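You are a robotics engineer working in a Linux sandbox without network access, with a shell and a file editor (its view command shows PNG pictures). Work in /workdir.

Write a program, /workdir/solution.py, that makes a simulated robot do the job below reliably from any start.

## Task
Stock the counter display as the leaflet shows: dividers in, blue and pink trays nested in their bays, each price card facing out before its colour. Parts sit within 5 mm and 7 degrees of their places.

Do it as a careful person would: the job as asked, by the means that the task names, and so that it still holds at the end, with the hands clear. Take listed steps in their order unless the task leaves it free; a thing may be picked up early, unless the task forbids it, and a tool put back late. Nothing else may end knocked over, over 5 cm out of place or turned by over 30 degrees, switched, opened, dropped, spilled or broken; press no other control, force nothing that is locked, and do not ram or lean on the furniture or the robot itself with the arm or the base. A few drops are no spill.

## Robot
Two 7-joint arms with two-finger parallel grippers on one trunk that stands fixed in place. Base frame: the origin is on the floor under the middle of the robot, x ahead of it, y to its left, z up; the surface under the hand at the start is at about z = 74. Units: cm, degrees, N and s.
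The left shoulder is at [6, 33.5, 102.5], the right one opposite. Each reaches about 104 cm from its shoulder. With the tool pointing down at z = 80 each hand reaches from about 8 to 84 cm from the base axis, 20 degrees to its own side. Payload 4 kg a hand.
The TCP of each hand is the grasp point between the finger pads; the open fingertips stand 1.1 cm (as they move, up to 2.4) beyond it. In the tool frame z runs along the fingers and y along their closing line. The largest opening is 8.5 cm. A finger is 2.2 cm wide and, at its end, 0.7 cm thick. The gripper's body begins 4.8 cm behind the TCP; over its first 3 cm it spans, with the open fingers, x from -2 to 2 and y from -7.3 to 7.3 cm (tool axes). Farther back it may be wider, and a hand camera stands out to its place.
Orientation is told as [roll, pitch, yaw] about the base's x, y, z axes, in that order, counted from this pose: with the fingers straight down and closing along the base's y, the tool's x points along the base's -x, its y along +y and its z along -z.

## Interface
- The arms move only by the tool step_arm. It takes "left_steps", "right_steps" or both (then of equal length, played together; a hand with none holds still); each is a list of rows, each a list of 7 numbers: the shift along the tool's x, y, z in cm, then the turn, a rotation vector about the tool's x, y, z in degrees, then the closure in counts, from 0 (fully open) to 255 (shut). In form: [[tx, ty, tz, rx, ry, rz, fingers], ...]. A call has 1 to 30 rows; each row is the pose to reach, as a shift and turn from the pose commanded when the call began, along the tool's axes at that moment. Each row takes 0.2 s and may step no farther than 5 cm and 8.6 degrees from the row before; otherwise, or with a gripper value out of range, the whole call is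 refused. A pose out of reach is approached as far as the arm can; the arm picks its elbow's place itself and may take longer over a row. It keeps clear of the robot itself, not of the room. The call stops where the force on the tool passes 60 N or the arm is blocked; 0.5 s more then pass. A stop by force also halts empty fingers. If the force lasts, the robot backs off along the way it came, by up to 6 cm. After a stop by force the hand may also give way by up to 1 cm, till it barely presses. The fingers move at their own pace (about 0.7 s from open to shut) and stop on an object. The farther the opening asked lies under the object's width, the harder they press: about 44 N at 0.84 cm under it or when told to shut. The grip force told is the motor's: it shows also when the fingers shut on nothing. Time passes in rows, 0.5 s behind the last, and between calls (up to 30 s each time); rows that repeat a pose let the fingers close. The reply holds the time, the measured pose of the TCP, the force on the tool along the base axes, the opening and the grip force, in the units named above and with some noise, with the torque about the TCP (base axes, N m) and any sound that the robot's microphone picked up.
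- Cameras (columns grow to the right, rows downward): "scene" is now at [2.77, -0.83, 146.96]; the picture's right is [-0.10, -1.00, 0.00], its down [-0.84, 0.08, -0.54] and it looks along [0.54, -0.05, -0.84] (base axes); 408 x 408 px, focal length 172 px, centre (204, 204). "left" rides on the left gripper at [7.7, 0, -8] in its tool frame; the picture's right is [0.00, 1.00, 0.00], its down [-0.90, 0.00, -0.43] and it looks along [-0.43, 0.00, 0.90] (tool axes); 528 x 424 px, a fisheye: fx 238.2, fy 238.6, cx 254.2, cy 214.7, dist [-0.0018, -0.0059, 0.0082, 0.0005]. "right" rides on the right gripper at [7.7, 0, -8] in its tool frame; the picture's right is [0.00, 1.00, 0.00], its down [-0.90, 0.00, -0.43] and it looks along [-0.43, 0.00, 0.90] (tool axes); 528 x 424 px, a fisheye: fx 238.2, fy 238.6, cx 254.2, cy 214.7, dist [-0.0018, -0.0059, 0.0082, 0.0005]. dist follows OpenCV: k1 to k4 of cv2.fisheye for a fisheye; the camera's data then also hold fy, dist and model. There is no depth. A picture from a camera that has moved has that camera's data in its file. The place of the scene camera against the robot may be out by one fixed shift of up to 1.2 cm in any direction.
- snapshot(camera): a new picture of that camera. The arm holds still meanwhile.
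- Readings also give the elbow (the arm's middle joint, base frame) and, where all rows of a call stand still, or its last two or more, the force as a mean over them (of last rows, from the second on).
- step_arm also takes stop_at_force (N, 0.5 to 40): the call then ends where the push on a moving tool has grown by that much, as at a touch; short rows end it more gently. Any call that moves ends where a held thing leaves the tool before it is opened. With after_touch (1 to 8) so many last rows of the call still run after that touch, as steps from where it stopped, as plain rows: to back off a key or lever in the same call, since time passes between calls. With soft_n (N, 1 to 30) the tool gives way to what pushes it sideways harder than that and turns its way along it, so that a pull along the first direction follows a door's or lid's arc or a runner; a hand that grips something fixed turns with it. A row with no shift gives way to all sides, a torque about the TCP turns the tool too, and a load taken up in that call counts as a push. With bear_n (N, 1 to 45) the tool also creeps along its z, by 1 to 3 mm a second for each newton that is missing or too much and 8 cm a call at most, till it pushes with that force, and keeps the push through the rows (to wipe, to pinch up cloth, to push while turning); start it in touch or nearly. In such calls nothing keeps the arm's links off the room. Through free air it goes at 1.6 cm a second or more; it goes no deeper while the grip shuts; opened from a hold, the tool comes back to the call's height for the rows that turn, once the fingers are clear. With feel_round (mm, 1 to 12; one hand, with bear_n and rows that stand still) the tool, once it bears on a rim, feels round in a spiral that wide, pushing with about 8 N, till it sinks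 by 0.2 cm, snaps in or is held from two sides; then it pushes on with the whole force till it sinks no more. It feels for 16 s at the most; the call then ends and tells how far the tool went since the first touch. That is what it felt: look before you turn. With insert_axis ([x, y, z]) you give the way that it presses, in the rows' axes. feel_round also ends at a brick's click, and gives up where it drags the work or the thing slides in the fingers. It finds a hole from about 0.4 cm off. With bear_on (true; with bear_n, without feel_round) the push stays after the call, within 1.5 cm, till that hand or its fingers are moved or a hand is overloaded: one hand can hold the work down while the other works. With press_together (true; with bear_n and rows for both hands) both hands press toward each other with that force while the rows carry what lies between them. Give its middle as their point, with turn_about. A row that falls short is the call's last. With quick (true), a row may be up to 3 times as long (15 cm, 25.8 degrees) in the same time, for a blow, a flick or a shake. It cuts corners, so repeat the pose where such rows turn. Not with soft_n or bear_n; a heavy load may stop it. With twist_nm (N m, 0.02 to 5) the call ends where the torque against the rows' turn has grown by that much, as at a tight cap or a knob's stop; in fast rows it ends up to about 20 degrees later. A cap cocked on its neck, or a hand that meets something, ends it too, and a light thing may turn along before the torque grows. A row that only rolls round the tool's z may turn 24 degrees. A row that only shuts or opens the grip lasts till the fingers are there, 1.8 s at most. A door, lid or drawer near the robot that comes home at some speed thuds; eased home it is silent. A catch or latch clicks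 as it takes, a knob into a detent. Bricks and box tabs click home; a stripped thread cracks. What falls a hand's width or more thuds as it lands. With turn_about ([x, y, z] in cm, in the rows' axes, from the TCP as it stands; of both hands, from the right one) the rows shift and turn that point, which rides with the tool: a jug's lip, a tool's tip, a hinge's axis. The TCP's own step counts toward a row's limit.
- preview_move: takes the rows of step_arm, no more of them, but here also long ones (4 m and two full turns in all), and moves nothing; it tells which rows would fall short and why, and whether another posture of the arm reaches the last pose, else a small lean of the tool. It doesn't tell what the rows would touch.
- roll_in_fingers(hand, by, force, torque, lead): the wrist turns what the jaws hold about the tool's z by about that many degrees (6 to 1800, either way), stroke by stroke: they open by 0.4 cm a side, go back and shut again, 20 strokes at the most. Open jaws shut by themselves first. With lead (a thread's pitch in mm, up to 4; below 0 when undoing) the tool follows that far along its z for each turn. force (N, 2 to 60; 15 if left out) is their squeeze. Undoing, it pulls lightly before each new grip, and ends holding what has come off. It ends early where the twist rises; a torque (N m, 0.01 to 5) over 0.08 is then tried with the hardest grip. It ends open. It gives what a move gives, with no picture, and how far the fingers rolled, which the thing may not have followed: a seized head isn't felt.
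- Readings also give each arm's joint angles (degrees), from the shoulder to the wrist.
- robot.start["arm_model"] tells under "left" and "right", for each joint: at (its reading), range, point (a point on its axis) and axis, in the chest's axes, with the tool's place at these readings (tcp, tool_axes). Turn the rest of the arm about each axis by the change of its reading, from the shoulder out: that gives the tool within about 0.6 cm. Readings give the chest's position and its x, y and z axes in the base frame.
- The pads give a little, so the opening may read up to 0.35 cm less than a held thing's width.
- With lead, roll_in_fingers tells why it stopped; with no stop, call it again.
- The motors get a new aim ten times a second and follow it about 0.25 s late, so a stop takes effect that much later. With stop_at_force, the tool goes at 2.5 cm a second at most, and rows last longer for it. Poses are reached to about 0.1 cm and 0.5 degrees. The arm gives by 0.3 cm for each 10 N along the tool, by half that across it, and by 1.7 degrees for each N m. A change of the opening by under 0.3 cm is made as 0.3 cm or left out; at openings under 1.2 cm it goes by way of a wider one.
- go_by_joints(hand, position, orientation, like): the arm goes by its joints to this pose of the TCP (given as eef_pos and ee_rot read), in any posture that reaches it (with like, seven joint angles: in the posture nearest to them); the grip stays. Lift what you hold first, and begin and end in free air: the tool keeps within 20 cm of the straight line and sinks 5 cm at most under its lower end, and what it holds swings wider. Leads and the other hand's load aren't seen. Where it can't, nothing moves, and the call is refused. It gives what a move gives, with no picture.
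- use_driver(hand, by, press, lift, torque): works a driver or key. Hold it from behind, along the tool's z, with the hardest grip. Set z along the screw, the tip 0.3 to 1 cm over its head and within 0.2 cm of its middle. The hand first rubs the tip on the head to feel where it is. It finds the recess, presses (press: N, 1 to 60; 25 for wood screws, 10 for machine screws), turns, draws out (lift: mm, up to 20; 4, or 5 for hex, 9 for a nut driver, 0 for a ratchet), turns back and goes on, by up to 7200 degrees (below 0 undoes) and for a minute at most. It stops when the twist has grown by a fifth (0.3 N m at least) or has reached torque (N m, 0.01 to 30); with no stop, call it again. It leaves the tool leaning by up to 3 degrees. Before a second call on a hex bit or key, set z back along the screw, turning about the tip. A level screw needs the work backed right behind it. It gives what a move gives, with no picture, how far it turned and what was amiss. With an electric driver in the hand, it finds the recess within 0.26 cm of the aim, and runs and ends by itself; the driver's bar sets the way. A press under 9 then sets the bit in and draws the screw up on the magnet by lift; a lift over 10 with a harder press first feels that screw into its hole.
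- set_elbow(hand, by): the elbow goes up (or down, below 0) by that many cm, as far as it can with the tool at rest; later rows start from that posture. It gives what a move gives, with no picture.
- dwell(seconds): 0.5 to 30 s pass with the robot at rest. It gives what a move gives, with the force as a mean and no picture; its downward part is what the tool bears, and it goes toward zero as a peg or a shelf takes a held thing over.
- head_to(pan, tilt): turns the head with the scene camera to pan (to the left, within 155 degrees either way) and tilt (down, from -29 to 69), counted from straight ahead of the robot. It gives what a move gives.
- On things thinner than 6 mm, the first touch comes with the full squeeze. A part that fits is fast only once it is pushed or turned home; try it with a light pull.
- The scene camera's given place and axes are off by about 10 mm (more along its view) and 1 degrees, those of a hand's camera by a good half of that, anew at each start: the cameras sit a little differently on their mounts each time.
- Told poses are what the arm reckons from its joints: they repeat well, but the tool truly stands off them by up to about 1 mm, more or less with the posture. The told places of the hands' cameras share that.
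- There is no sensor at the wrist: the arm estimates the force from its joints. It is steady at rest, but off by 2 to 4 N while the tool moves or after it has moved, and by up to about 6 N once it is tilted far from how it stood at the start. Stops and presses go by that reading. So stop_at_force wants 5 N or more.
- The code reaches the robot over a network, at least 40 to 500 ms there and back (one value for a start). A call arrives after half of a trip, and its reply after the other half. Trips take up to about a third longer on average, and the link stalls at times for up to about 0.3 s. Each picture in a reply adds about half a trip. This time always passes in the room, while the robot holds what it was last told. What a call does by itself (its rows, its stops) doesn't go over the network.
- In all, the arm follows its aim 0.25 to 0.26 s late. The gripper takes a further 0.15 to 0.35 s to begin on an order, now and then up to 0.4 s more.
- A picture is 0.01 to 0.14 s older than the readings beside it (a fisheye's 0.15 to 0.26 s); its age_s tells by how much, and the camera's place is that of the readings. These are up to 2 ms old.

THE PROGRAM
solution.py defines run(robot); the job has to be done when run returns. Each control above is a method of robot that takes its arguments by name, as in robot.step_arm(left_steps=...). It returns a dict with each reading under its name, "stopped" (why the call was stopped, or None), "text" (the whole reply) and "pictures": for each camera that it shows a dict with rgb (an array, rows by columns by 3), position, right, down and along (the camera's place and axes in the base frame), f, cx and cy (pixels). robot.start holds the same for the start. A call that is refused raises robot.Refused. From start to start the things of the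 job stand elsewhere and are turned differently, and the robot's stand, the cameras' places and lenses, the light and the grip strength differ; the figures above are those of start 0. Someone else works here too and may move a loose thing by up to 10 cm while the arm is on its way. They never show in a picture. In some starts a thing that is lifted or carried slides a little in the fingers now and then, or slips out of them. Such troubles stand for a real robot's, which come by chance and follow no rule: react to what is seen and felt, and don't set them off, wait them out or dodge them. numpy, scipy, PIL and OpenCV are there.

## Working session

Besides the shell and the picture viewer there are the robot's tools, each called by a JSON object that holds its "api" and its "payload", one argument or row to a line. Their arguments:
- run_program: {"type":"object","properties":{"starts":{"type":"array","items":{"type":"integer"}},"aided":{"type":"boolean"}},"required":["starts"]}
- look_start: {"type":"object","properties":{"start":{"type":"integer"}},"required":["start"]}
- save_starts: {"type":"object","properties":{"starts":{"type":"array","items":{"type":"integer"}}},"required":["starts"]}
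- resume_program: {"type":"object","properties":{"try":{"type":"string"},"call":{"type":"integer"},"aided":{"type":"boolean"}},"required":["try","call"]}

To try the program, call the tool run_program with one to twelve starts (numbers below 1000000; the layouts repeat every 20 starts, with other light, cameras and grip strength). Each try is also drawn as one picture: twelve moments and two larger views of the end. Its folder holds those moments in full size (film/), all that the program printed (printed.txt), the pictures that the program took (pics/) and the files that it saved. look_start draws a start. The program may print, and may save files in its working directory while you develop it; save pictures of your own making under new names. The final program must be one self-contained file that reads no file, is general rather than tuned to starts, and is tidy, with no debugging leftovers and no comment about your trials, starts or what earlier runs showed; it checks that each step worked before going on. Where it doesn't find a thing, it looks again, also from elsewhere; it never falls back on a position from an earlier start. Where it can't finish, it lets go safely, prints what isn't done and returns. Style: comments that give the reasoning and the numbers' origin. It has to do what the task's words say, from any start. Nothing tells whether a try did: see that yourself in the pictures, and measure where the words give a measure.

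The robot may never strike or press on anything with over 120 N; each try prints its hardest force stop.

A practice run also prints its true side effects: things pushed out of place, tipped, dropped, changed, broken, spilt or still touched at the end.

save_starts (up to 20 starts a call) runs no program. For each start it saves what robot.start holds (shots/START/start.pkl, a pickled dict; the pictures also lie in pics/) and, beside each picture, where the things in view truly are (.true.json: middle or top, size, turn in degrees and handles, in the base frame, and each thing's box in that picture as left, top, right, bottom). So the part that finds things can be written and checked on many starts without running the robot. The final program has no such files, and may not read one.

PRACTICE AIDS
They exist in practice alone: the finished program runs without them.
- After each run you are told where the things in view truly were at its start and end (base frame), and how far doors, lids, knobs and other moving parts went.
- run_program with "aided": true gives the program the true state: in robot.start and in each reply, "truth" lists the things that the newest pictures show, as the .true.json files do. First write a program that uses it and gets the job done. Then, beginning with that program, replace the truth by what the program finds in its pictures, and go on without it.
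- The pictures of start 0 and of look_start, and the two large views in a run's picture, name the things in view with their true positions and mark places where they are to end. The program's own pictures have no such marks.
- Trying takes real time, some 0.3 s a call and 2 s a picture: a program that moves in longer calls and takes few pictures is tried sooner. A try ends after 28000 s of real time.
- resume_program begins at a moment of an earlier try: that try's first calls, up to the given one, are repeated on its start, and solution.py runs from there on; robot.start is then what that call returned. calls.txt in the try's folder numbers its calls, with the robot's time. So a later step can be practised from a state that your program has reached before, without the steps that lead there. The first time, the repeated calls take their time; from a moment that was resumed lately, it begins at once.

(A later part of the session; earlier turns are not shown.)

```bash
cd /workdir; grep -v "not workable" runs/032_start431/log.txt | tail -90; cat src/i_plan.py
```

```text
332   647    shift True off [-0.02 -0.03  0.04 -0.25 -0.14  0.04] z 5.23 open 0.38 j [68. 50.  3. 80. 38. 44. -2.]
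336   651      seated: [ 0.13 -0.23 -0.08 -0.93  0.27 -0.19] D [-0.    0.07 -0.01  0.04] share 0.98/0.78 fits 1  est [-0.14 -6.24  3.33]
336   651    filled [0.21 1.  ]
340   660  choose (blue tray[ 75.51 -33.05  74.18  -0.17   0.22 165.43], right, 49, place[0.  6.4 4. ], 9.74)
343   665    refit blue tray[ 75.53 -33.17  74.17  -0.18   0.2  165.4 ] 1 share 0.99 
347   673    shift True off [-0.04 -0.01 -0.06  0.5   0.   -0.1 ] z 6.94 open 0.38 j [-14.  62.   8.  45. -36.  77.  13.]
353   688    shift True off [ 0.03  0.04 -0.01  0.07  0.13 -0.09] z 10.96 open 0.38 j [  8.  32.  -1. 102. -38.  48.  17.]
355   688    held: [ 0.02 -0.1  -0.05 -3.5  -0.27  0.09] D [ 0.04 -0.14  0.03 -0.  ] share 0.94/0.87 fits 1  
356   691    shift True off [-0.01  0.    0.01 -0.03 -0.04  0.26] z 9.82 open 0.38 j [  4.  36.  -3.  99. -41.  49.  22.]
358   691    held: [-0.01 -0.03  0.15  0.44  0.14  0.08] D [-0.01  0.05 -0.04 -0.05] share 0.95/0.80 fits 1  
358   691    short 1.9000000000000001
359   694    shift True off [ 0.03 -0.03 -0.03  0.03 -0.07  0.17] z 9.34 open 0.38 j [  4.  36.  -3.  98. -40.  49.  22.]
360   699    shift True off [ 0.02 -0.   -0.04  0.03 -0.07  0.17] z 5.83 open 0.38 j [  3.  40.  -4. 100. -42.  44.  26.]
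364   703      seated: [-0.07 -0.01 -0.06  0.08  0.04 -0.3 ] D [-0.01  0.05  0.   -0.  ] share 0.92/0.78 fits 1  est [0.08 6.36 3.93]
364   703    filled [0.11 0.31]
370   715  choose (blue card[ 69.51 -51.67  74.91   0.47   1.44 -33.06], right, 0, place[-10.06   6.4    0.6 ], 5.45)
373   720    refit blue card[ 69.43 -51.7   74.92   0.52   1.65 -33.22] 1 share 0.98 
377   728    shift True off [-0.02  0.    0.05 -0.    0.1   0.  ] z 7.04 open 0.17 j [-16.  60.   2.  41.  -2.  81.  75.]
384   746    shift True off [-0.03  0.02 -0.07 -0.05  0.03 -0.06] z 6.90 open 0.17 j [ 14.  18.  -4. 131. -38.  30.  16.]
386   746    held: [ 0.06  0.01 -0.15 -0.01 -0.14  0.  ] D [ 0.06 -0.    0.    0.06] share 1.00/0.77 fits 1  
387   749      !! stopped in row 5 (right hand): the held thing left the tool; the commanded pose is now the [] time: 749.2 | left_eef_pos: [26.51, 7.83, 99.17] | left_ee_rot: [0.2, -32.9, -70.3] | left_contact_force: [0.8, 0.0, -0.1] | left_moment: [-0.1, -0.06, -0.1] | left_opening: 8.5 | left_gripper_force: 0.1 | left_joint angles: [20.1, -10.7, -9.7, 137.0, -42.0, 34.4, -108.5] | left_elbow: [-1.29, 36.21, 143.79] | right_eef_pos: [35.19, -12.32, 86.24] | right_ee_rot: [-16.0, 0.1, -162.6] | right_contact_force: [-0.9, 0.9, -0.7] | right_moment: [0.08, 0.01, -0.18] | right_opening: 0.0 | right_gripper_force: 25.8 | right_joint angles: [19.2, 22.1, -2.8, 122.2, -25.1, 37.1, 16.0] | right_elbow: [21.09, -28.29, 141.51] | right joints allow a turn about the tool's z of: [240.0, -260.0] | chest position: [-0.03, 0.01, 102.5] | chest axes: [[1.0, 0.0, 0.0001], [0.0, 1.0, 0.0001], [-0.0001, -0.0001, 1.0]] | head pan, tilt: [-9.1, 53.9] | stopped in row 5 (right hand): the held thing left the tool; the commanded pose is now the measured one
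387   749    shift_part RAISED Trouble('the blue card slipped out of the fingers')
387   749  carry_out RAISED Trouble('the blue card slipped out of the fingers')
387   749  recover place[-10.06   6.4    0.6 ]
387   749    free_hand
394   775    review [ 34.98 -11.48  77.11]
404   795      refit blue card[ 34.75 -10.75  74.94  10.44  13.55 -71.86] 3 share 0.02 
404   795      refit blue card[ 34.34  -9.83  75.21  14.38   8.96 -72.01] 3 share 0.01 
404   795      refit blue card[ 34.26 -10.2   76.22 -13.24  18.98 -83.  ] 3 share 0.13 
404   795      refit blue card[ 34.07 -10.18  76.01 -12.86  17.49 -84.71] 3 share 0.13 
404   795        refit blue card[ 32.32  -6.56  74.37  64.03 -72.6   64.21] 3 share 1.00 
404   795        refit blue card[ 31.76 -11.13  74.37 -74.43 -65.96 -74.43] 3 share 1.00 
415   822        refit blue card[ 32.3   -6.56  74.33  63.95 -72.61  64.16] 6 share 1.00 
415   822        faces_out True
415   822        head_lead 0.00
415   822        refit blue card[ 31.73 -11.12  74.33 -74.39 -65.91 -74.59] 6 share 1.00 
415   822      located blue card [32.01 -8.84 74.33] up [1. 0. 0.] 
433   828    ledge False
449   828    ledge False
449   828  choose RAISED Trouble('no blue card can be taken')
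449   828  recover place[-10.06   6.4    0.6 ]
449   828    free_hand
449   828    review [32.01 -8.84 74.33]
459   885      refit blue card[ 31.73 -11.11  74.35 -74.85 -66.03 -74.25] 3 share 1.00 
477   891    ledge False
493   891    ledge False
493   891  choose RAISED Trouble('no blue card can be taken')
493   891  recover place[-10.06   6.4    0.6 ]
493   891    free_hand
493   891    review [32.02 -8.83 74.33]
503   951      refit blue card[ 31.73 -11.1   74.35 -74.73 -66.37 -74.36] 3 share 1.00 
521   957    ledge False
537   957    ledge False
537   957  choose RAISED Trouble('no blue card can be taken')
537   957  recover place[-10.06   6.4    0.6 ]
537   957    free_hand
537   957    review [32.01 -8.82 74.33]
547  1014      refit blue card[ 31.73 -11.1   74.34 -74.65 -65.99 -74.29] 3 share 1.00 
565  1020    ledge False
581  1020    ledge False
581  1020  choose RAISED Trouble('no blue card can be taken')
581  1020  recover place[-10.06   6.4    0.6 ]
581  1020    free_hand
581  1020    review [32.01 -8.82 74.33]
591  1077      refit blue card[ 31.74 -11.09  74.34 -74.52 -65.97 -74.44] 3 share 1.00 
609  1083    ledge False
625  1083    ledge False
625  1083  choose RAISED Trouble('no blue card can be taken')
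625  1083  recover place[-10.06   6.4    0.6 ]
625  1083    free_hand
625  1083    review [32.03 -8.81 74.33]
636  1141      refit blue card[ 31.74 -11.11  74.37 -74.74 -66.06 -74.13] 3 share 1.00 
654  1147    ledge False
670  1147    ledge False
670  1147  choose RAISED Trouble('no blue card can be taken')
670  1147  recover place[-10.06   6.4    0.6 ]
670  1147    free_hand
670  1147    review [32.02 -8.82 74.35]
680  1203      refit blue card[ 31.74 -11.11  74.36 -74.62 -66.3  -74.49] 3 share 1.00 
698  1209    ledge False
714  1209    ledge False
714  1209  choose RAISED Trouble('no blue card can be taken')
714  1209  recover place[-10.06   6.4    0.6 ]
714  1209    free_hand
714  1209    review [32.02 -8.82 74.35]
726  1268      refit blue card[ 31.73 -11.1   74.34 -74.68 -65.95 -74.45] 3 share 1.00 
744  1274    ledge False
760  1274    ledge False
760  1274  choose RAISED Trouble('no blue card can be taken')
760  1274  cpu 302.26549624300003


# ---------------------------------------------------------------- choosing what to take, and how

CARRY = 7.0                 # a carried part passes this far over the table: 2 cm over any loose thing
BACK = pose((0, 0, -7))     # from a grasp to where the fingers are clear and the camera sees the part
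TIPS, TIPS_APART = pose((0, 0, -2.35)), 2.5         # from the fingertips to the TCP, at the opening used for pushing
OVERHANG = 1.8              # of a card at the table's edge: the fingers take 1.4 cm of it, and it would fall at 2.3


class Move:
    """A part to be brought to a place by an arm; `seat` is the part's pose there."""

    def __init__(self, part, place, arm, grasp, seat):
        self.part, self.place, self.arm, self.grasp, self.seat, self.cost = part, place, arm, grasp, seat, 0.0


class Stroke:
    """Two fingertips press on a part at the tool pose `touch` and make a level `motion`, which should leave it at `goal`."""

    def __init__(self, part, arm, touch, motion, goal):
        self.part, self.arm, self.goal = part, arm, goal
        self.course = [raised(touch, 8), touch, motion @ touch, raised(motion @ touch, 11)]


class Planner(Survey):

    def lifts(self, T, grasp):
        """The tool's poses as it lifts a part from pose T: along the part's own height, as out of a slot, if that is upright."""
        tool, rise = T @ grasp, max(CARRY - (T[2, 3] - self.table), 3.0)
        if tool[2, 2] < -0.3:
            return [T @ pose((0, 0, rise)) @ grasp if T[2, 2] > 0.9 else raised(tool, rise)]
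        # A level hand, at the table's corner, rises by over half its width and swings the wrist out round the shoulder.
        swung = flat(*tool[:3, 3] + (14, 0, 11), -65 - bearing(tool[:3, 2])) @ shifted(tool, -tool[:3, 3])
        return [raised(tool, 11), swung]

    def before(self, seat, ahead, height):
        """A pose over a seat and toward the robot: a divider's seat is only 1.5 mm from the header."""
        return shifted(seat, self.display.T[:3, :3] @ (-ahead, 0, height))

    def stops(self, move):
        """Where the part stops on its way; at the first stop it is measured in the fingers.

        A card is shown to the other hand over the bare table, since at its place it would be white before the light
        wall; it leans back by 20 degrees, since an upright face in the shade is as dark as the table.
        """
        over = self.before(move.seat, 2.5, max(move.part.kind.mouth + 2, CARRY - move.place.seat[2, 3]))
        shown = self.display.T @ flat(-19, 0, CARRY, 90 * move.arm.side) @ pose(turn=(0, 20, 0))
        return [shown, over] if move.part.kind in self.cards else [over]

    def taking(self, grasp, T):
        """The tool's poses before a part at pose T, on it, and with the part lifted."""
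        return [grasp.on(T) @ BACK, grasp.on(T), *self.lifts(T @ grasp.give, grasp.tool)]

    def placing(self, move, grasp):
        """The tool's poses at the stops, at the seat, and drawn back from there."""
        return [T @ grasp for T in (*self.stops(move), move.seat, move.seat @ grasp @ BACK @ inv(grasp))]

    def release_height(self, move, tool, spare=0.0):
        """How far over `tool` the fingers have to stay to keep 1 mm from the things round the seat as they open."""
        heights = np.arange(0, move.place.drop + spare + 0.05, 0.1)
        poses = [raised(tool, height) for height in heights]
        gaps = [self.hand_gaps(move.arm, poses, opening, [move.part]) for opening in (0.3, 0.9, move.part.kind.opening)]
        clear = np.min(gaps, 0) > 0.1
        return heights[clear.argmax()] if clear.any() else None

    def effort(self, arm, poses):
        if self.arm_gaps(arm, poses, self.aside(self.other(arm))).min() < 1:
            return np.inf
        return arm.strain(poses) + norm(poses[1][:3, 3] - arm.shoulder) / 40

    def takings(self, part, T):
        """(arm, grasp, cost) for each way to take the part at pose T; room and reach to spare make it cheap."""
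        for arm, grasp in itertools.product(self.arms, part.kind.grasps):
            before, at, *_ = poses = self.taking(grasp, T)
            cost = grasp.cost + self.effort(arm, poses)
            if cost < np.inf and apply(T @ grasp.give - T, part.shape.middle)[2] > -0.1:    # it cannot give downward
                gap = self.hand_gaps(arm, [at, *line(at, before, 2)], grasp.opening, [part]).min()
                if gap > 0.15:
                    yield arm, grasp, cost + 2 / (gap + 0.3)

    def moves(self, part, place, takings):
        """The takings that also do at the place, cheapest first."""
        moves = []
        for (arm, grasp, cost), turn in itertools.product(takings, part.kind.turns):
            move = Move(part, place, arm, grasp, self.display.T @ place.seat @ flat(0, 0, 0, turn))
            goal = move.seat @ grasp.tool
            if place in self.places and goal[:3, 2] @ self.display.T[:3, 0] < -0.1:     # it would lean over the header
                continue
            move.cost = cost + self.effort(arm, self.placing(move, grasp.tool))
            drop = self.release_height(move, goal) if move.cost < np.inf else None
            if drop is not None:
                move.cost += drop + 2 * part.tried.count((arm, grasp))
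                moves.append(move)
        return sorted(moves, key=lambda move: move.cost)

    def approach(self, arm, opening, course):
        """Gets the arms ready. Returns a clear way to the first pose from where the arm can follow the others, or None."""
        self.rest(self.other(arm))
        arm.raise_elbow()
        arm.asked = opening
        try:
            return self.way_to(arm, course[0], then=course[1:])
        except NoWay:
            return None

    def workable(self, move, T):
        """Whether the arm can follow a clear way to the part at pose T, and on to the place."""
        arm, taking, (stop, *onward) = move.arm, self.taking(move.grasp, T), self.placing(move, move.grasp.tool)
        approach = self.approach(arm, move.grasp.opening, taking)
        carries = self.ways(arm, approach.joints, taking[-1], stop, move.part, move.grasp.tool, onward) if approach else ()
        return any(arm.reaches([*approach.sketch(), *taking[1:], *way.sketch(), *onward]) for way in itertools.islice(carries, 3))

    def free_spots(self, part):
        """Places on the table, 3.5 cm from everything else, where the part could be set down."""
        attitude = Divider.lying if isinstance(part.kind, Divider) and part.lies() else np.eye(4)
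        spots = [flat(x, y, 0, yaw) @ attitude
                 for x in (-20, -12, -3, 6, 14) for y in range(-54, 55, 6) for yaw in range(0, 180, 45)]
        outlines = carried(self.display.T @ np.array(spots), part.shape.outline)
        inside = apply(inv(self.top.T), outlines)[..., 0].min(1) > 2
        clear = self.gaps(outlines, 0, [part, self.top]) > 3.5
        return [Place(part.kind, spot) for spot, good in zip(spots, inside & clear) if good]

    def shunts(self, part, place):
        """Moves of a part to spots from where it can be brought to the place, or, without a place, just out of the way."""
        takings, moves = list(self.takings(part, part.T)), []
        spots = self.free_spots(part) if takings else []
        for spot in spots[::1 + len(spots) // 25]:
            onward = self.moves(part, place, self.takings(part, self.display.T @ spot.seat)) if place else []
            for move in self.moves(part, spot, takings)[:2] if onward or not place else []:
                move.cost += onward[0].cost if place else 0
                moves.append(move)
        return sorted(moves, key=lambda move: move.cost)

    def strokes(self, part, choices):
        """Strokes for which the hand has room and reach, cheapest first; a choice is (touch, motion, goal, cost)."""
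        found = []
        for arm, (touch, motion, goal, cost) in itertools.product(self.arms, choices):
            stroke = Stroke(part, arm, touch, motion, goal)
            poses = [T for a, b in zip(stroke.course, stroke.course[1:]) for T in line(a, b, 4, 20)]
            cost += self.effort(arm, poses) + RANDOM.uniform(0, 0.5)        # so that one that fails is not just repeated
            if cost < np.inf and self.hand_gaps(arm, poses, TIPS_APART, [part, self.top]).min() > 0.15:
                found.append((cost, stroke))
        return [stroke for _, stroke in sorted(found, key=lambda entry: entry[0])]

    def rakes(self, divider):
        """A divider on its side stands up like a rake when the raised edge of its foot is drawn outward and pressed down."""
        edge = apply(divider.T, (0, 0.9 * np.sign(divider.T[2, 1]), 0.1))
        if edge[2] > self.table + 2.3 or abs(divider.T[2, 1]) < 0.9:       # it rests on something
            return []
        out = flat(*edge, bearing(-divider.T[:3, 2]))
        goal, motion = out @ flat(0.6, 0, self.table - edge[2], 90), pose(1.5 * out[:3, 0])
        # The fingers stand 0.55 cm off centre and lean away, to leave room for the plate as it comes up.
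        return self.strokes(divider, [(out @ pose((0.55, along, 0), (0, 10, 0)) @ tool_pose((0, 0, 0), yaw) @ TIPS, motion, goal,
                                       abs(along) / 4) for along in (0, -2, 2, -4, 4) for yaw in (0, 180)])

    def ledge(self, card, place):
        """A pose at the table's free corner where the card's top overhangs, and a level hand can take it by its faces."""
        face = np.sign(card.T[2, 0])
        spots = [self.top.T @ flat(x, y, 0.08, yaw) @ pose((OVERHANG - 4.6, 0, 0), (0, 90, 0)) @ flat(0, 0, 0, 90 + 90 * face)
                 for away in range(5, 26, 4) for x, y, yaw in ((0, -away, 180), (away, 0, 90))]
        moves = [(move, T) for T in spots for move in self.moves(card, place, self.takings(card, T))[:8]]
        return next((T for move, T in sorted(moves, key=lambda entry: entry[0].cost) if self.workable(move, T)), None)

    def next_corner(self, card, goal):
        """Where a card that slides to a point heads first: on the shortest way, in legs of 35 cm, that stays 5 cm from things."""
        grid = apply(self.top.T, [(x, y, 0) for x in range(9, 50, 8) for y in range(-129, 0, 8)])
        nodes = np.vstack([card.middle(), goal, grid]) * [1, 1, 0] + [0, 0, self.table + 0.1]
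        legs = nodes[:, None] - nodes
        points = nodes + np.linspace(0, 1, 12)[:, None, None, None] * legs
        crowding = (5 - self.gaps(points.reshape(-1, 1, 3), 0, [card, self.top])).clip(0).reshape(points.shape[:3]).mean(0)
        depth = (points[..., 0].mean(0) - self.top.T[0, 3]) / 30        # the hands reach the table's front best
        costs = (norm(legs, axis=-1) * (1 + 10 * crowding + depth ** 2) + 10) * (norm(legs, axis=-1) < 35)
        return nodes[dijkstra(costs, indices=1, return_predecessors=True)[1][0]]

    def drags(self, card, place):
        """A lying card cannot be pinched off the table, so it is slid to the ledge: first to 4 cm before it, then out."""
        if card.ledge is None or card.miss(card.ledge)[0] < 0.2:        # if it is there already, this one has not served
            card.ledge = self.ledge(card, place)
        if card.ledge is None:
            return []
        here, there = (flat(*apply(T, card.shape.middle), bearing(T[:3, 2])) for T in (card.T, card.ledge))
        off, propped = inv(there) @ here, card.middle()[2] > self.table + 0.4
        turn, corner = -heading(off), there[:3, 3]
        if not (-6 < off[0, 3] < 1 and abs(off[1, 3]) < 2 and abs(turn) < 20):
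            corner = self.next_corner(card, apply(there, (-4, 0, 0)))
            turn = np.clip(turn, -100, 100) * (self.gaps(here[None, None, :3, 3], 0, [card, self.top])[0] > 3.8)
        shift = (corner - here[:3, 3]) * [1, 1, 0]
        shift *= 4 / max(norm(shift), 4) if propped else 1.0      # it will drop from under the fingers
        motions = {share: shifted(here, share * shift) @ flat(0, 0, 0, share * turn) @ inv(here) for share in (1, 0.6, 0.3)}
        return self.strokes(card, [(here @ tool_pose((-0.8, 0, 0.08), yaw, lean) @ TIPS, motion, motion @ card.T,
                                    abs(lean) / 5 + 10 * (1 - share))
                                   for share, motion in motions.items() for yaw in range(0, 360, 45) for lean in (0, -20, 20)])

    def options(self, place):
        """What can be done toward filling the place, the most direct first; a fallen part may lie in the way, so it leads."""
        loose = self.loose(place.kind)
        for parts in ([part for part in loose if self.fallen(part)], loose):
            direct = [move for part in parts for move in self.moves(part, place, self.takings(part, part.T))]
            yield from sorted(direct, key=lambda move: move.cost)[:30]
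            for part in parts:
                if part.kind in self.cards:
                    yield from self.drags(part, place)[:20] if self.fallen(part) else ()
                elif isinstance(part.kind, Divider) and part.lies():
                    yield from self.rakes(part)
                    yield from self.shunts(part, None)[:10]
                else:
                    yield from self.shunts(part, place)[:10]
        for other in self.loose():      # a neighbour may leave the fingers no room
            if other.kind not in self.cards and any(0 < norm(other.middle() - part.middle()) < 18 for part in loose):
                yield from self.shunts(other, None)[:10]

    def choose(self, place):
        for step in self.options(place):
            if self.workable(step, step.part.T) if isinstance(step, Move) else self.approach(step.arm, TIPS_APART, step.course):
                return step
        raise Trouble("no %s can be taken" % place.kind.name)
```

```bash
cd /workdir; cat src/j_job.py src/z_run.py
```

```text
# ---------------------------------------------------------------- the job

SEATED = (0.4, 0.4, 0.3, 3, 3, 3)       # how far a part that was just let go may lie off its seat
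KNOWN = (0.05, 0.02, 0.05, 0.05, 0.3, 0.05)     # how far a card that was just measured may lie off in the fingers
FEEL = (0, 0, 0.12, -0.12, 0.25, -0.25)     # sideways steps to find a slot; the slots leave 0.8 to 2.4 mm to either side
STEPS, TROUBLES = 40, 9     # the most for one place; sliding a card across the table takes about six steps


class Job(Planner):

    def __init__(self, robot):
        super().__init__(robot)
        self.arm = self.part = self.home = None     # the hand at work, its part, and where that was taken from

    def seat(self, place, near):
        """A part's pose in its place, the way round that is nearest to the pose `near`."""
        seats = [self.display.T @ place.seat @ flat(0, 0, 0, turn) for turn in place.kind.turns]
        return max(seats, key=lambda T: T[:3, 0] @ near[:3, 0])

    def grasp(self):
        """The tool's pose in the frame of the held part."""
        return inv(self.part.T) @ self.arm.tool

    def measure(self, views, play, frame, stack=()):
        """Fits the part and the display to the same pictures, so that the arms' own errors drop out.

        Trays in `stack` slide with the part. A poor fit starts anew from guesses twice as wide as `play`;
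        one of those has to be clearly better to count.
        """
        part, fixed = self.part, [self.display, *(each for each in self.parts() if each.place and each is not self.part)]
        things = [part, *fixed, *views]
        start, results = [thing.T for thing in things], []

        def restore(poses):
            for thing, T in zip(things, poses):
                thing.T = T

        for guess in [np.zeros(6), *(2 * np.array(play) * SPREAD)]:
            restore(start)
            unknowns = [Free(play, [part], frame), Free((0.3, 0.3, 0.05, 0.02, 0.02, 0.5), fixed, self.display.T),
                        Free((0.6, 0.6, 0.001, 0.001, 0.001, 3), [part, *stack] * bool(stack), part.T),
                        *(Free([0.1] * 6, [view]) for view in views[1:])]
            part.T = frame @ pose(guess[:3], guess[3:]) @ inv(frame) @ part.T
            fit(views, [part, self.display], self.bodies, unknowns, (14, 7, 4, 3))
            share = agreement(views[-1:], part, self.bodies) * (agreement(views, self.display, self.bodies) > 0.35)
            results.append((share - 0.1 * bool(results), [thing.T for thing in things]))
            if results[-1][0] > 0.6:
                break
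        share, poses = max(results, key=lambda result: result[0])
        restore(poses if share > 0.45 else start)
        if share <= 0.45:
            raise Trouble("the %s is not seen where it should be" % part.name)

    def watch(self, helper, poses):
        """Posts the free hand to see the held part from the side, clear of the holding hand's poses.

        The holding hand's own camera sees a divider or a card only edge-on, and little of a tray.
        """
        course = [T for a, b in zip(poses, poses[1:]) for T in line(a, b, 5, 15)]
        target = apply(self.part.T, (0, 0, 1))
        helper.asked = 8.5
        for distance, turn, lean in itertools.product((27, 32, 38, 44), (87, 70, 105), (33, 20)):
            T = helper.drawn_in(aimed(target, distance, heading(self.display.T) - turn * helper.side, lean), 2.7)
            if helper.strain([T]) < np.inf and self.arm_gaps(self.arm, [poses[0], *course], T).min() > 2.5:
                try:
                    return self.travel(helper, T)
                except NoWay:
                    continue
        raise NoWay("no post for the %s hand to watch from" % helper.name)

    def pick(self, move):
        """Looks at the part from close by, takes it and lifts it. One that lies has just been seen from better angles."""
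        arm, part = move.arm, move.part
        before, *onward = self.taking(move.grasp, part.T)
        self.travel(arm, before, then=onward)
        if not part.lies() and self.refit(part, [self.look(arm)], part.kind.play, (14, 7, 4, 3)) < 0.5:
            raise Trouble("the %s is not where it was" % part.name)
        at = move.grasp.on(part.T)
        arm.move(at @ pose((0, 0, -4)))
        arm.move(at, 0.6, hold=1, stop_at_force=7)
        if norm((arm.tool - at)[:3, 3]) > 0.4:
            raise Trouble("the fingers met something over the " + part.name)
        arm.grip(0)
        if not arm.holds():
            raise Trouble("the fingers missed the " + part.name)
        self.home = part.T = arm.tool @ inv(move.grasp.tool)
        for T in self.lifts(part.T, move.grasp.tool):
            self.shift_part(T @ inv(move.grasp.tool), 2.0)

    def shift_part(self, goal, step=1.0, **options):
        """Moves the held part straight to a pose. False if the arm was stopped."""
        arm, part, grasp = self.arm, self.part, self.grasp()
        done = arm.move(goal @ grasp, step, hold=2, **options)
        part.T = arm.tool @ inv(grasp)
        if not arm.holds():
            raise Trouble("the %s slipped out of the fingers" % part.name)
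        return done

    def line_up(self, move, arms):
        """Measures how the part lies in the fingers and holds it just over its seat, till the pictures show it there."""
        part, play = self.part, self.part.kind.slide
        first, *others = self.stops(move)
        self.shift_part(first, 2.0)
        views = [self.look(arm) for arm in arms]
        self.measure(views, play, self.arm.tool)
        if part.kind in self.cards and self.home[2, 2] < 0.7 and self.head_lead(part, views[1:]) < -0.02:
            part.T, self.home, part.ledge = part.T @ part.kind.flip, self.home @ part.kind.flip, None
            raise Trouble("the %s is held upside down" % part.name)
        for stop in others:
            self.shift_part(stop, 2.0)
            arms, play = arms[:1], KNOWN
        for _ in range(4):
            self.shift_part(self.before(self.seat(move.place, move.seat), 0.25, part.kind.mouth + 0.8))
            self.measure([self.look(arm) for arm in arms], play, self.arm.tool)
            move.seat = self.seat(move.place, move.seat)
            shift, turn = part.miss(self.before(move.seat, 0.25, part.kind.mouth + 0.8))
            if shift < 0.4 and turn < 3:
                return
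        raise Trouble("the %s does not stay still in the fingers" % part.name)

    def lower(self, seat, short, aside):
        """Lowers the held part, with a guard on the force, till it is `short` over its seat; else it lifts it again."""
        aim = shifted(seat, aside * unit(self.arm.tool[:3, 1] * [1, 1, 0]))
        self.shift_part(raised(aim, self.part.kind.mouth + 0.4))
        self.shift_part(raised(aim, short or -0.15), 0.25, stop_at_force=6)
        if self.part.T[2, 3] - seat[2, 3] < short + 0.4:
            return True
        self.shift_part(raised(aim, self.part.kind.mouth + 1.5))
        return False

    def insert(self, move):
        """Brings the held part over its place, lines it up by sight and lowers it."""
        arm, helper, part = move.arm, self.other(move.arm), move.part
        stop, *onward = self.placing(move, self.grasp())
        self.travel(arm, stop, part, onward)
        self.watch(helper, [stop, *onward])
        for aside in FEEL:
            self.line_up(move, [arm, helper])
            seat = shifted(move.seat, move.place.lead * unit((arm.tool - part.T)[:3, 3] * [1, 1, 0]))
            short = self.release_height(move, seat @ self.grasp(), part.kind.spare)
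            if short is None:
                break
            if self.lower(seat, short, aside):
                return
        raise Trouble("the %s does not go into its place" % part.name)

    def let_go(self):
        self.arm.grip(self.part.kind.opening)
        self.arm.move(self.arm.sent @ BACK, 2.0, hold=2)

    def push(self, stroke):
        """Makes a stroke, bearing on the part with 8 N, and lifts the hand to where its camera sees the part."""
        arm, (above, touch, end, _) = stroke.arm, stroke.course
        self.arm, self.part, arm.asked = arm, stroke.part, TIPS_APART
        self.travel(arm, above, then=stroke.course[1:])
        arm.move(touch, 0.6, stop_at_force=7)
        arm.play([arm.sent], hold=7, bear_n=8)
        arm.move(raised(end, arm.sent[2, 3] - end[2, 3]), max(0.1, norm((end - touch)[:3, 3]) / 20), bear_n=8)
        arm.play([arm.sent], hold=10, bear_n=8)
        arm.move(raised(arm.sent, 11), 2.0, hold=2)
        stroke.part.T = stroke.goal

    def slide_tray(self, seat):
        """Slides the tray to the seat by its floor; the trays that it is nested in go along."""
        arm, tray = self.nearer(seat[:3, 3]), self.part
        touch = min((tray.T @ tool_pose((0, 0, 0.4), yaw) @ TIPS for yaw in (-90, 90)), key=lambda T: arm.strain([T]))
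        self.push(Stroke(tray, arm, touch, flat(*seat[:3, 3], heading(seat)) @ inv(flat(*tray.T[:3, 3], heading(tray.T))), seat))

    def settle(self, place, arms):
        """Checks by sight how the part sits; a tray that is over 2.5 mm or 2.5 degrees off is slid right."""
        part = self.part
        stack = [each for each in self.parts(part.kind) if each.place and each is not part and isinstance(part.kind, Tray)]
        for last in (False, False, False, True):
            for each in (part, *stack):
                each.T = self.seat(each.place or place, each.T)
            if part.kind in self.cards:
                views = self.close_ups(apply(part.T, (0, 0, 2.5)), 23, (-15, 25), 15)
            else:
                views = [self.look(arm) for arm in arms]
            self.measure(views, SEATED, part.T, stack)
            shift, turn = part.miss(self.seat(place, part.T))
            if last or not isinstance(part.kind, Tray) or (shift < 0.25 and turn < 2.5):
                break
            self.slide_tray(self.seat(place, part.T))
            arms = [self.arm]
        if shift > 0.45 or turn > 6 or (part.kind in self.cards and not self.faces_out(part, views)):
            raise Trouble("the %s does not sit right" % part.name)
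        part.place = place

    def set_down(self, T):
        """Carries the held part to a pose on the table or in the block, and lets go where it touches."""
        lifts = self.lifts(T, self.grasp())
        self.travel(self.arm, lifts[-1], self.part)
        self.shift_part(lifts[0] @ inv(self.grasp()), 2.0)
        if not any(self.lower(T, 0, aside) for aside in FEEL):
            self.shift_part(T, 0.25, stop_at_force=6)
        self.let_go()

    def carry_out(self, move):
        arm, part, place = move.arm, move.part, move.place
        self.arm, self.part = arm, part
        part.tried.append((arm, move.grasp))
        self.pick(move)
        if place in self.places:
            self.insert(move)
            self.let_go()
            self.settle(place, [arm, self.other(arm)])
        else:
            self.set_down(move.seat)
            self.review(part.middle())

    def free_hand(self):
        """Sets a held part down where it was taken from, and draws the fingers clear."""
        arm, part = self.arm, self.part
        if arm and arm.holds():
            self.shift_part(raised(part.T, max(0.0, self.table + CARRY - part.T[2, 3])))
            if self.gaps(apply(part.T, [part.shape.outline]), 0, [part])[0] < 2:
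                self.shift_part(self.before(part.T, 2.5, 2))
            self.rest(self.other(arm))
            self.set_down(self.home)
        elif arm and arm.tool[2, 3] < self.table + 10:
            self.let_go()

    def recover(self, place):
        """Empties the hand and looks again. A part that has dropped into its place may stay there."""
        self.free_hand()
        self.rest_both()
        suspects = [self.part] if self.part else self.lost or self.loose(place.kind)
        if not suspects:
            return self.find_all([])
        self.arm, part = None, suspects[0]
        seat = self.seat(place, part.T)
        if not part.lies():     # it is first sought straight below
            below = raised(part.T, self.table + part.kind.stands - part.T[2, 3])
            part.T = seat if part.kind is place.kind and norm((part.T - seat)[:2, 3]) < 3 else below
        self.review(part.middle())
        for unseen in self.lost[:1]:        # it would be in the way, so it gets a second look, from other sides
            self.review(unseen.middle())
        for self.part in self.loose(place.kind):
            shift, turn = self.part.miss(self.seat(place, self.part.T))
            if shift < (1.5 if isinstance(place.kind, Tray) else 0.45) and turn < 8:
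                return self.settle(place, [self.nearer(seat[:3, 3])])

    def advance(self, place):
        """Does one thing toward filling the place."""
        self.arm = self.part = None
        step = self.choose(place)
        if isinstance(step, Move):
            self.carry_out(step)
        else:
            self.push(step)
            self.review(step.part.middle())

    def filled(self, place):
        return any(part.place is place for part in self.parts())

    def stock(self, place):
        """Works on one place till it is filled."""
        action, troubles = self.advance, 0
        for _ in range(STEPS):
            try:
                action(place)
                action = self.advance
            except Trouble as trouble:
                print("%s; looking again" % trouble)
                action, troubles = self.recover, troubles + 1
            if self.filled(place):
                return
            if troubles == TROUBLES:
                break
        raise Trouble("no %s could be put in" % place.kind.name)

    def withdraw(self, arm):
        """Takes a hand away at the end. What it still holds is put back, or else lowered till it touches and let go."""
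        try:
            if arm is self.arm:
                self.free_hand()
        except Trouble:
            arm.move(raised(arm.sent, self.table + 3 - arm.sent[2, 3]), 0.5, stop_at_force=6)
            self.let_go()
        self.rest(arm)


def run(robot):
    job = Job(robot)
    try:
        views = job.find_display()
        job.find_fixtures(views)
        job.find_all(views)
        for place in job.places:
            job.stock(place)
    except Trouble as trouble:
        print("Stopping: %s" % trouble)
    for arm in job.arms:
        try:
            job.withdraw(arm)
        except Trouble as trouble:
            print(trouble)
    left = [place.kind.name for place in job.places if not job.filled(place)]
    print("Not done: " + ", ".join(left) if left else "The display is stocked.")
```

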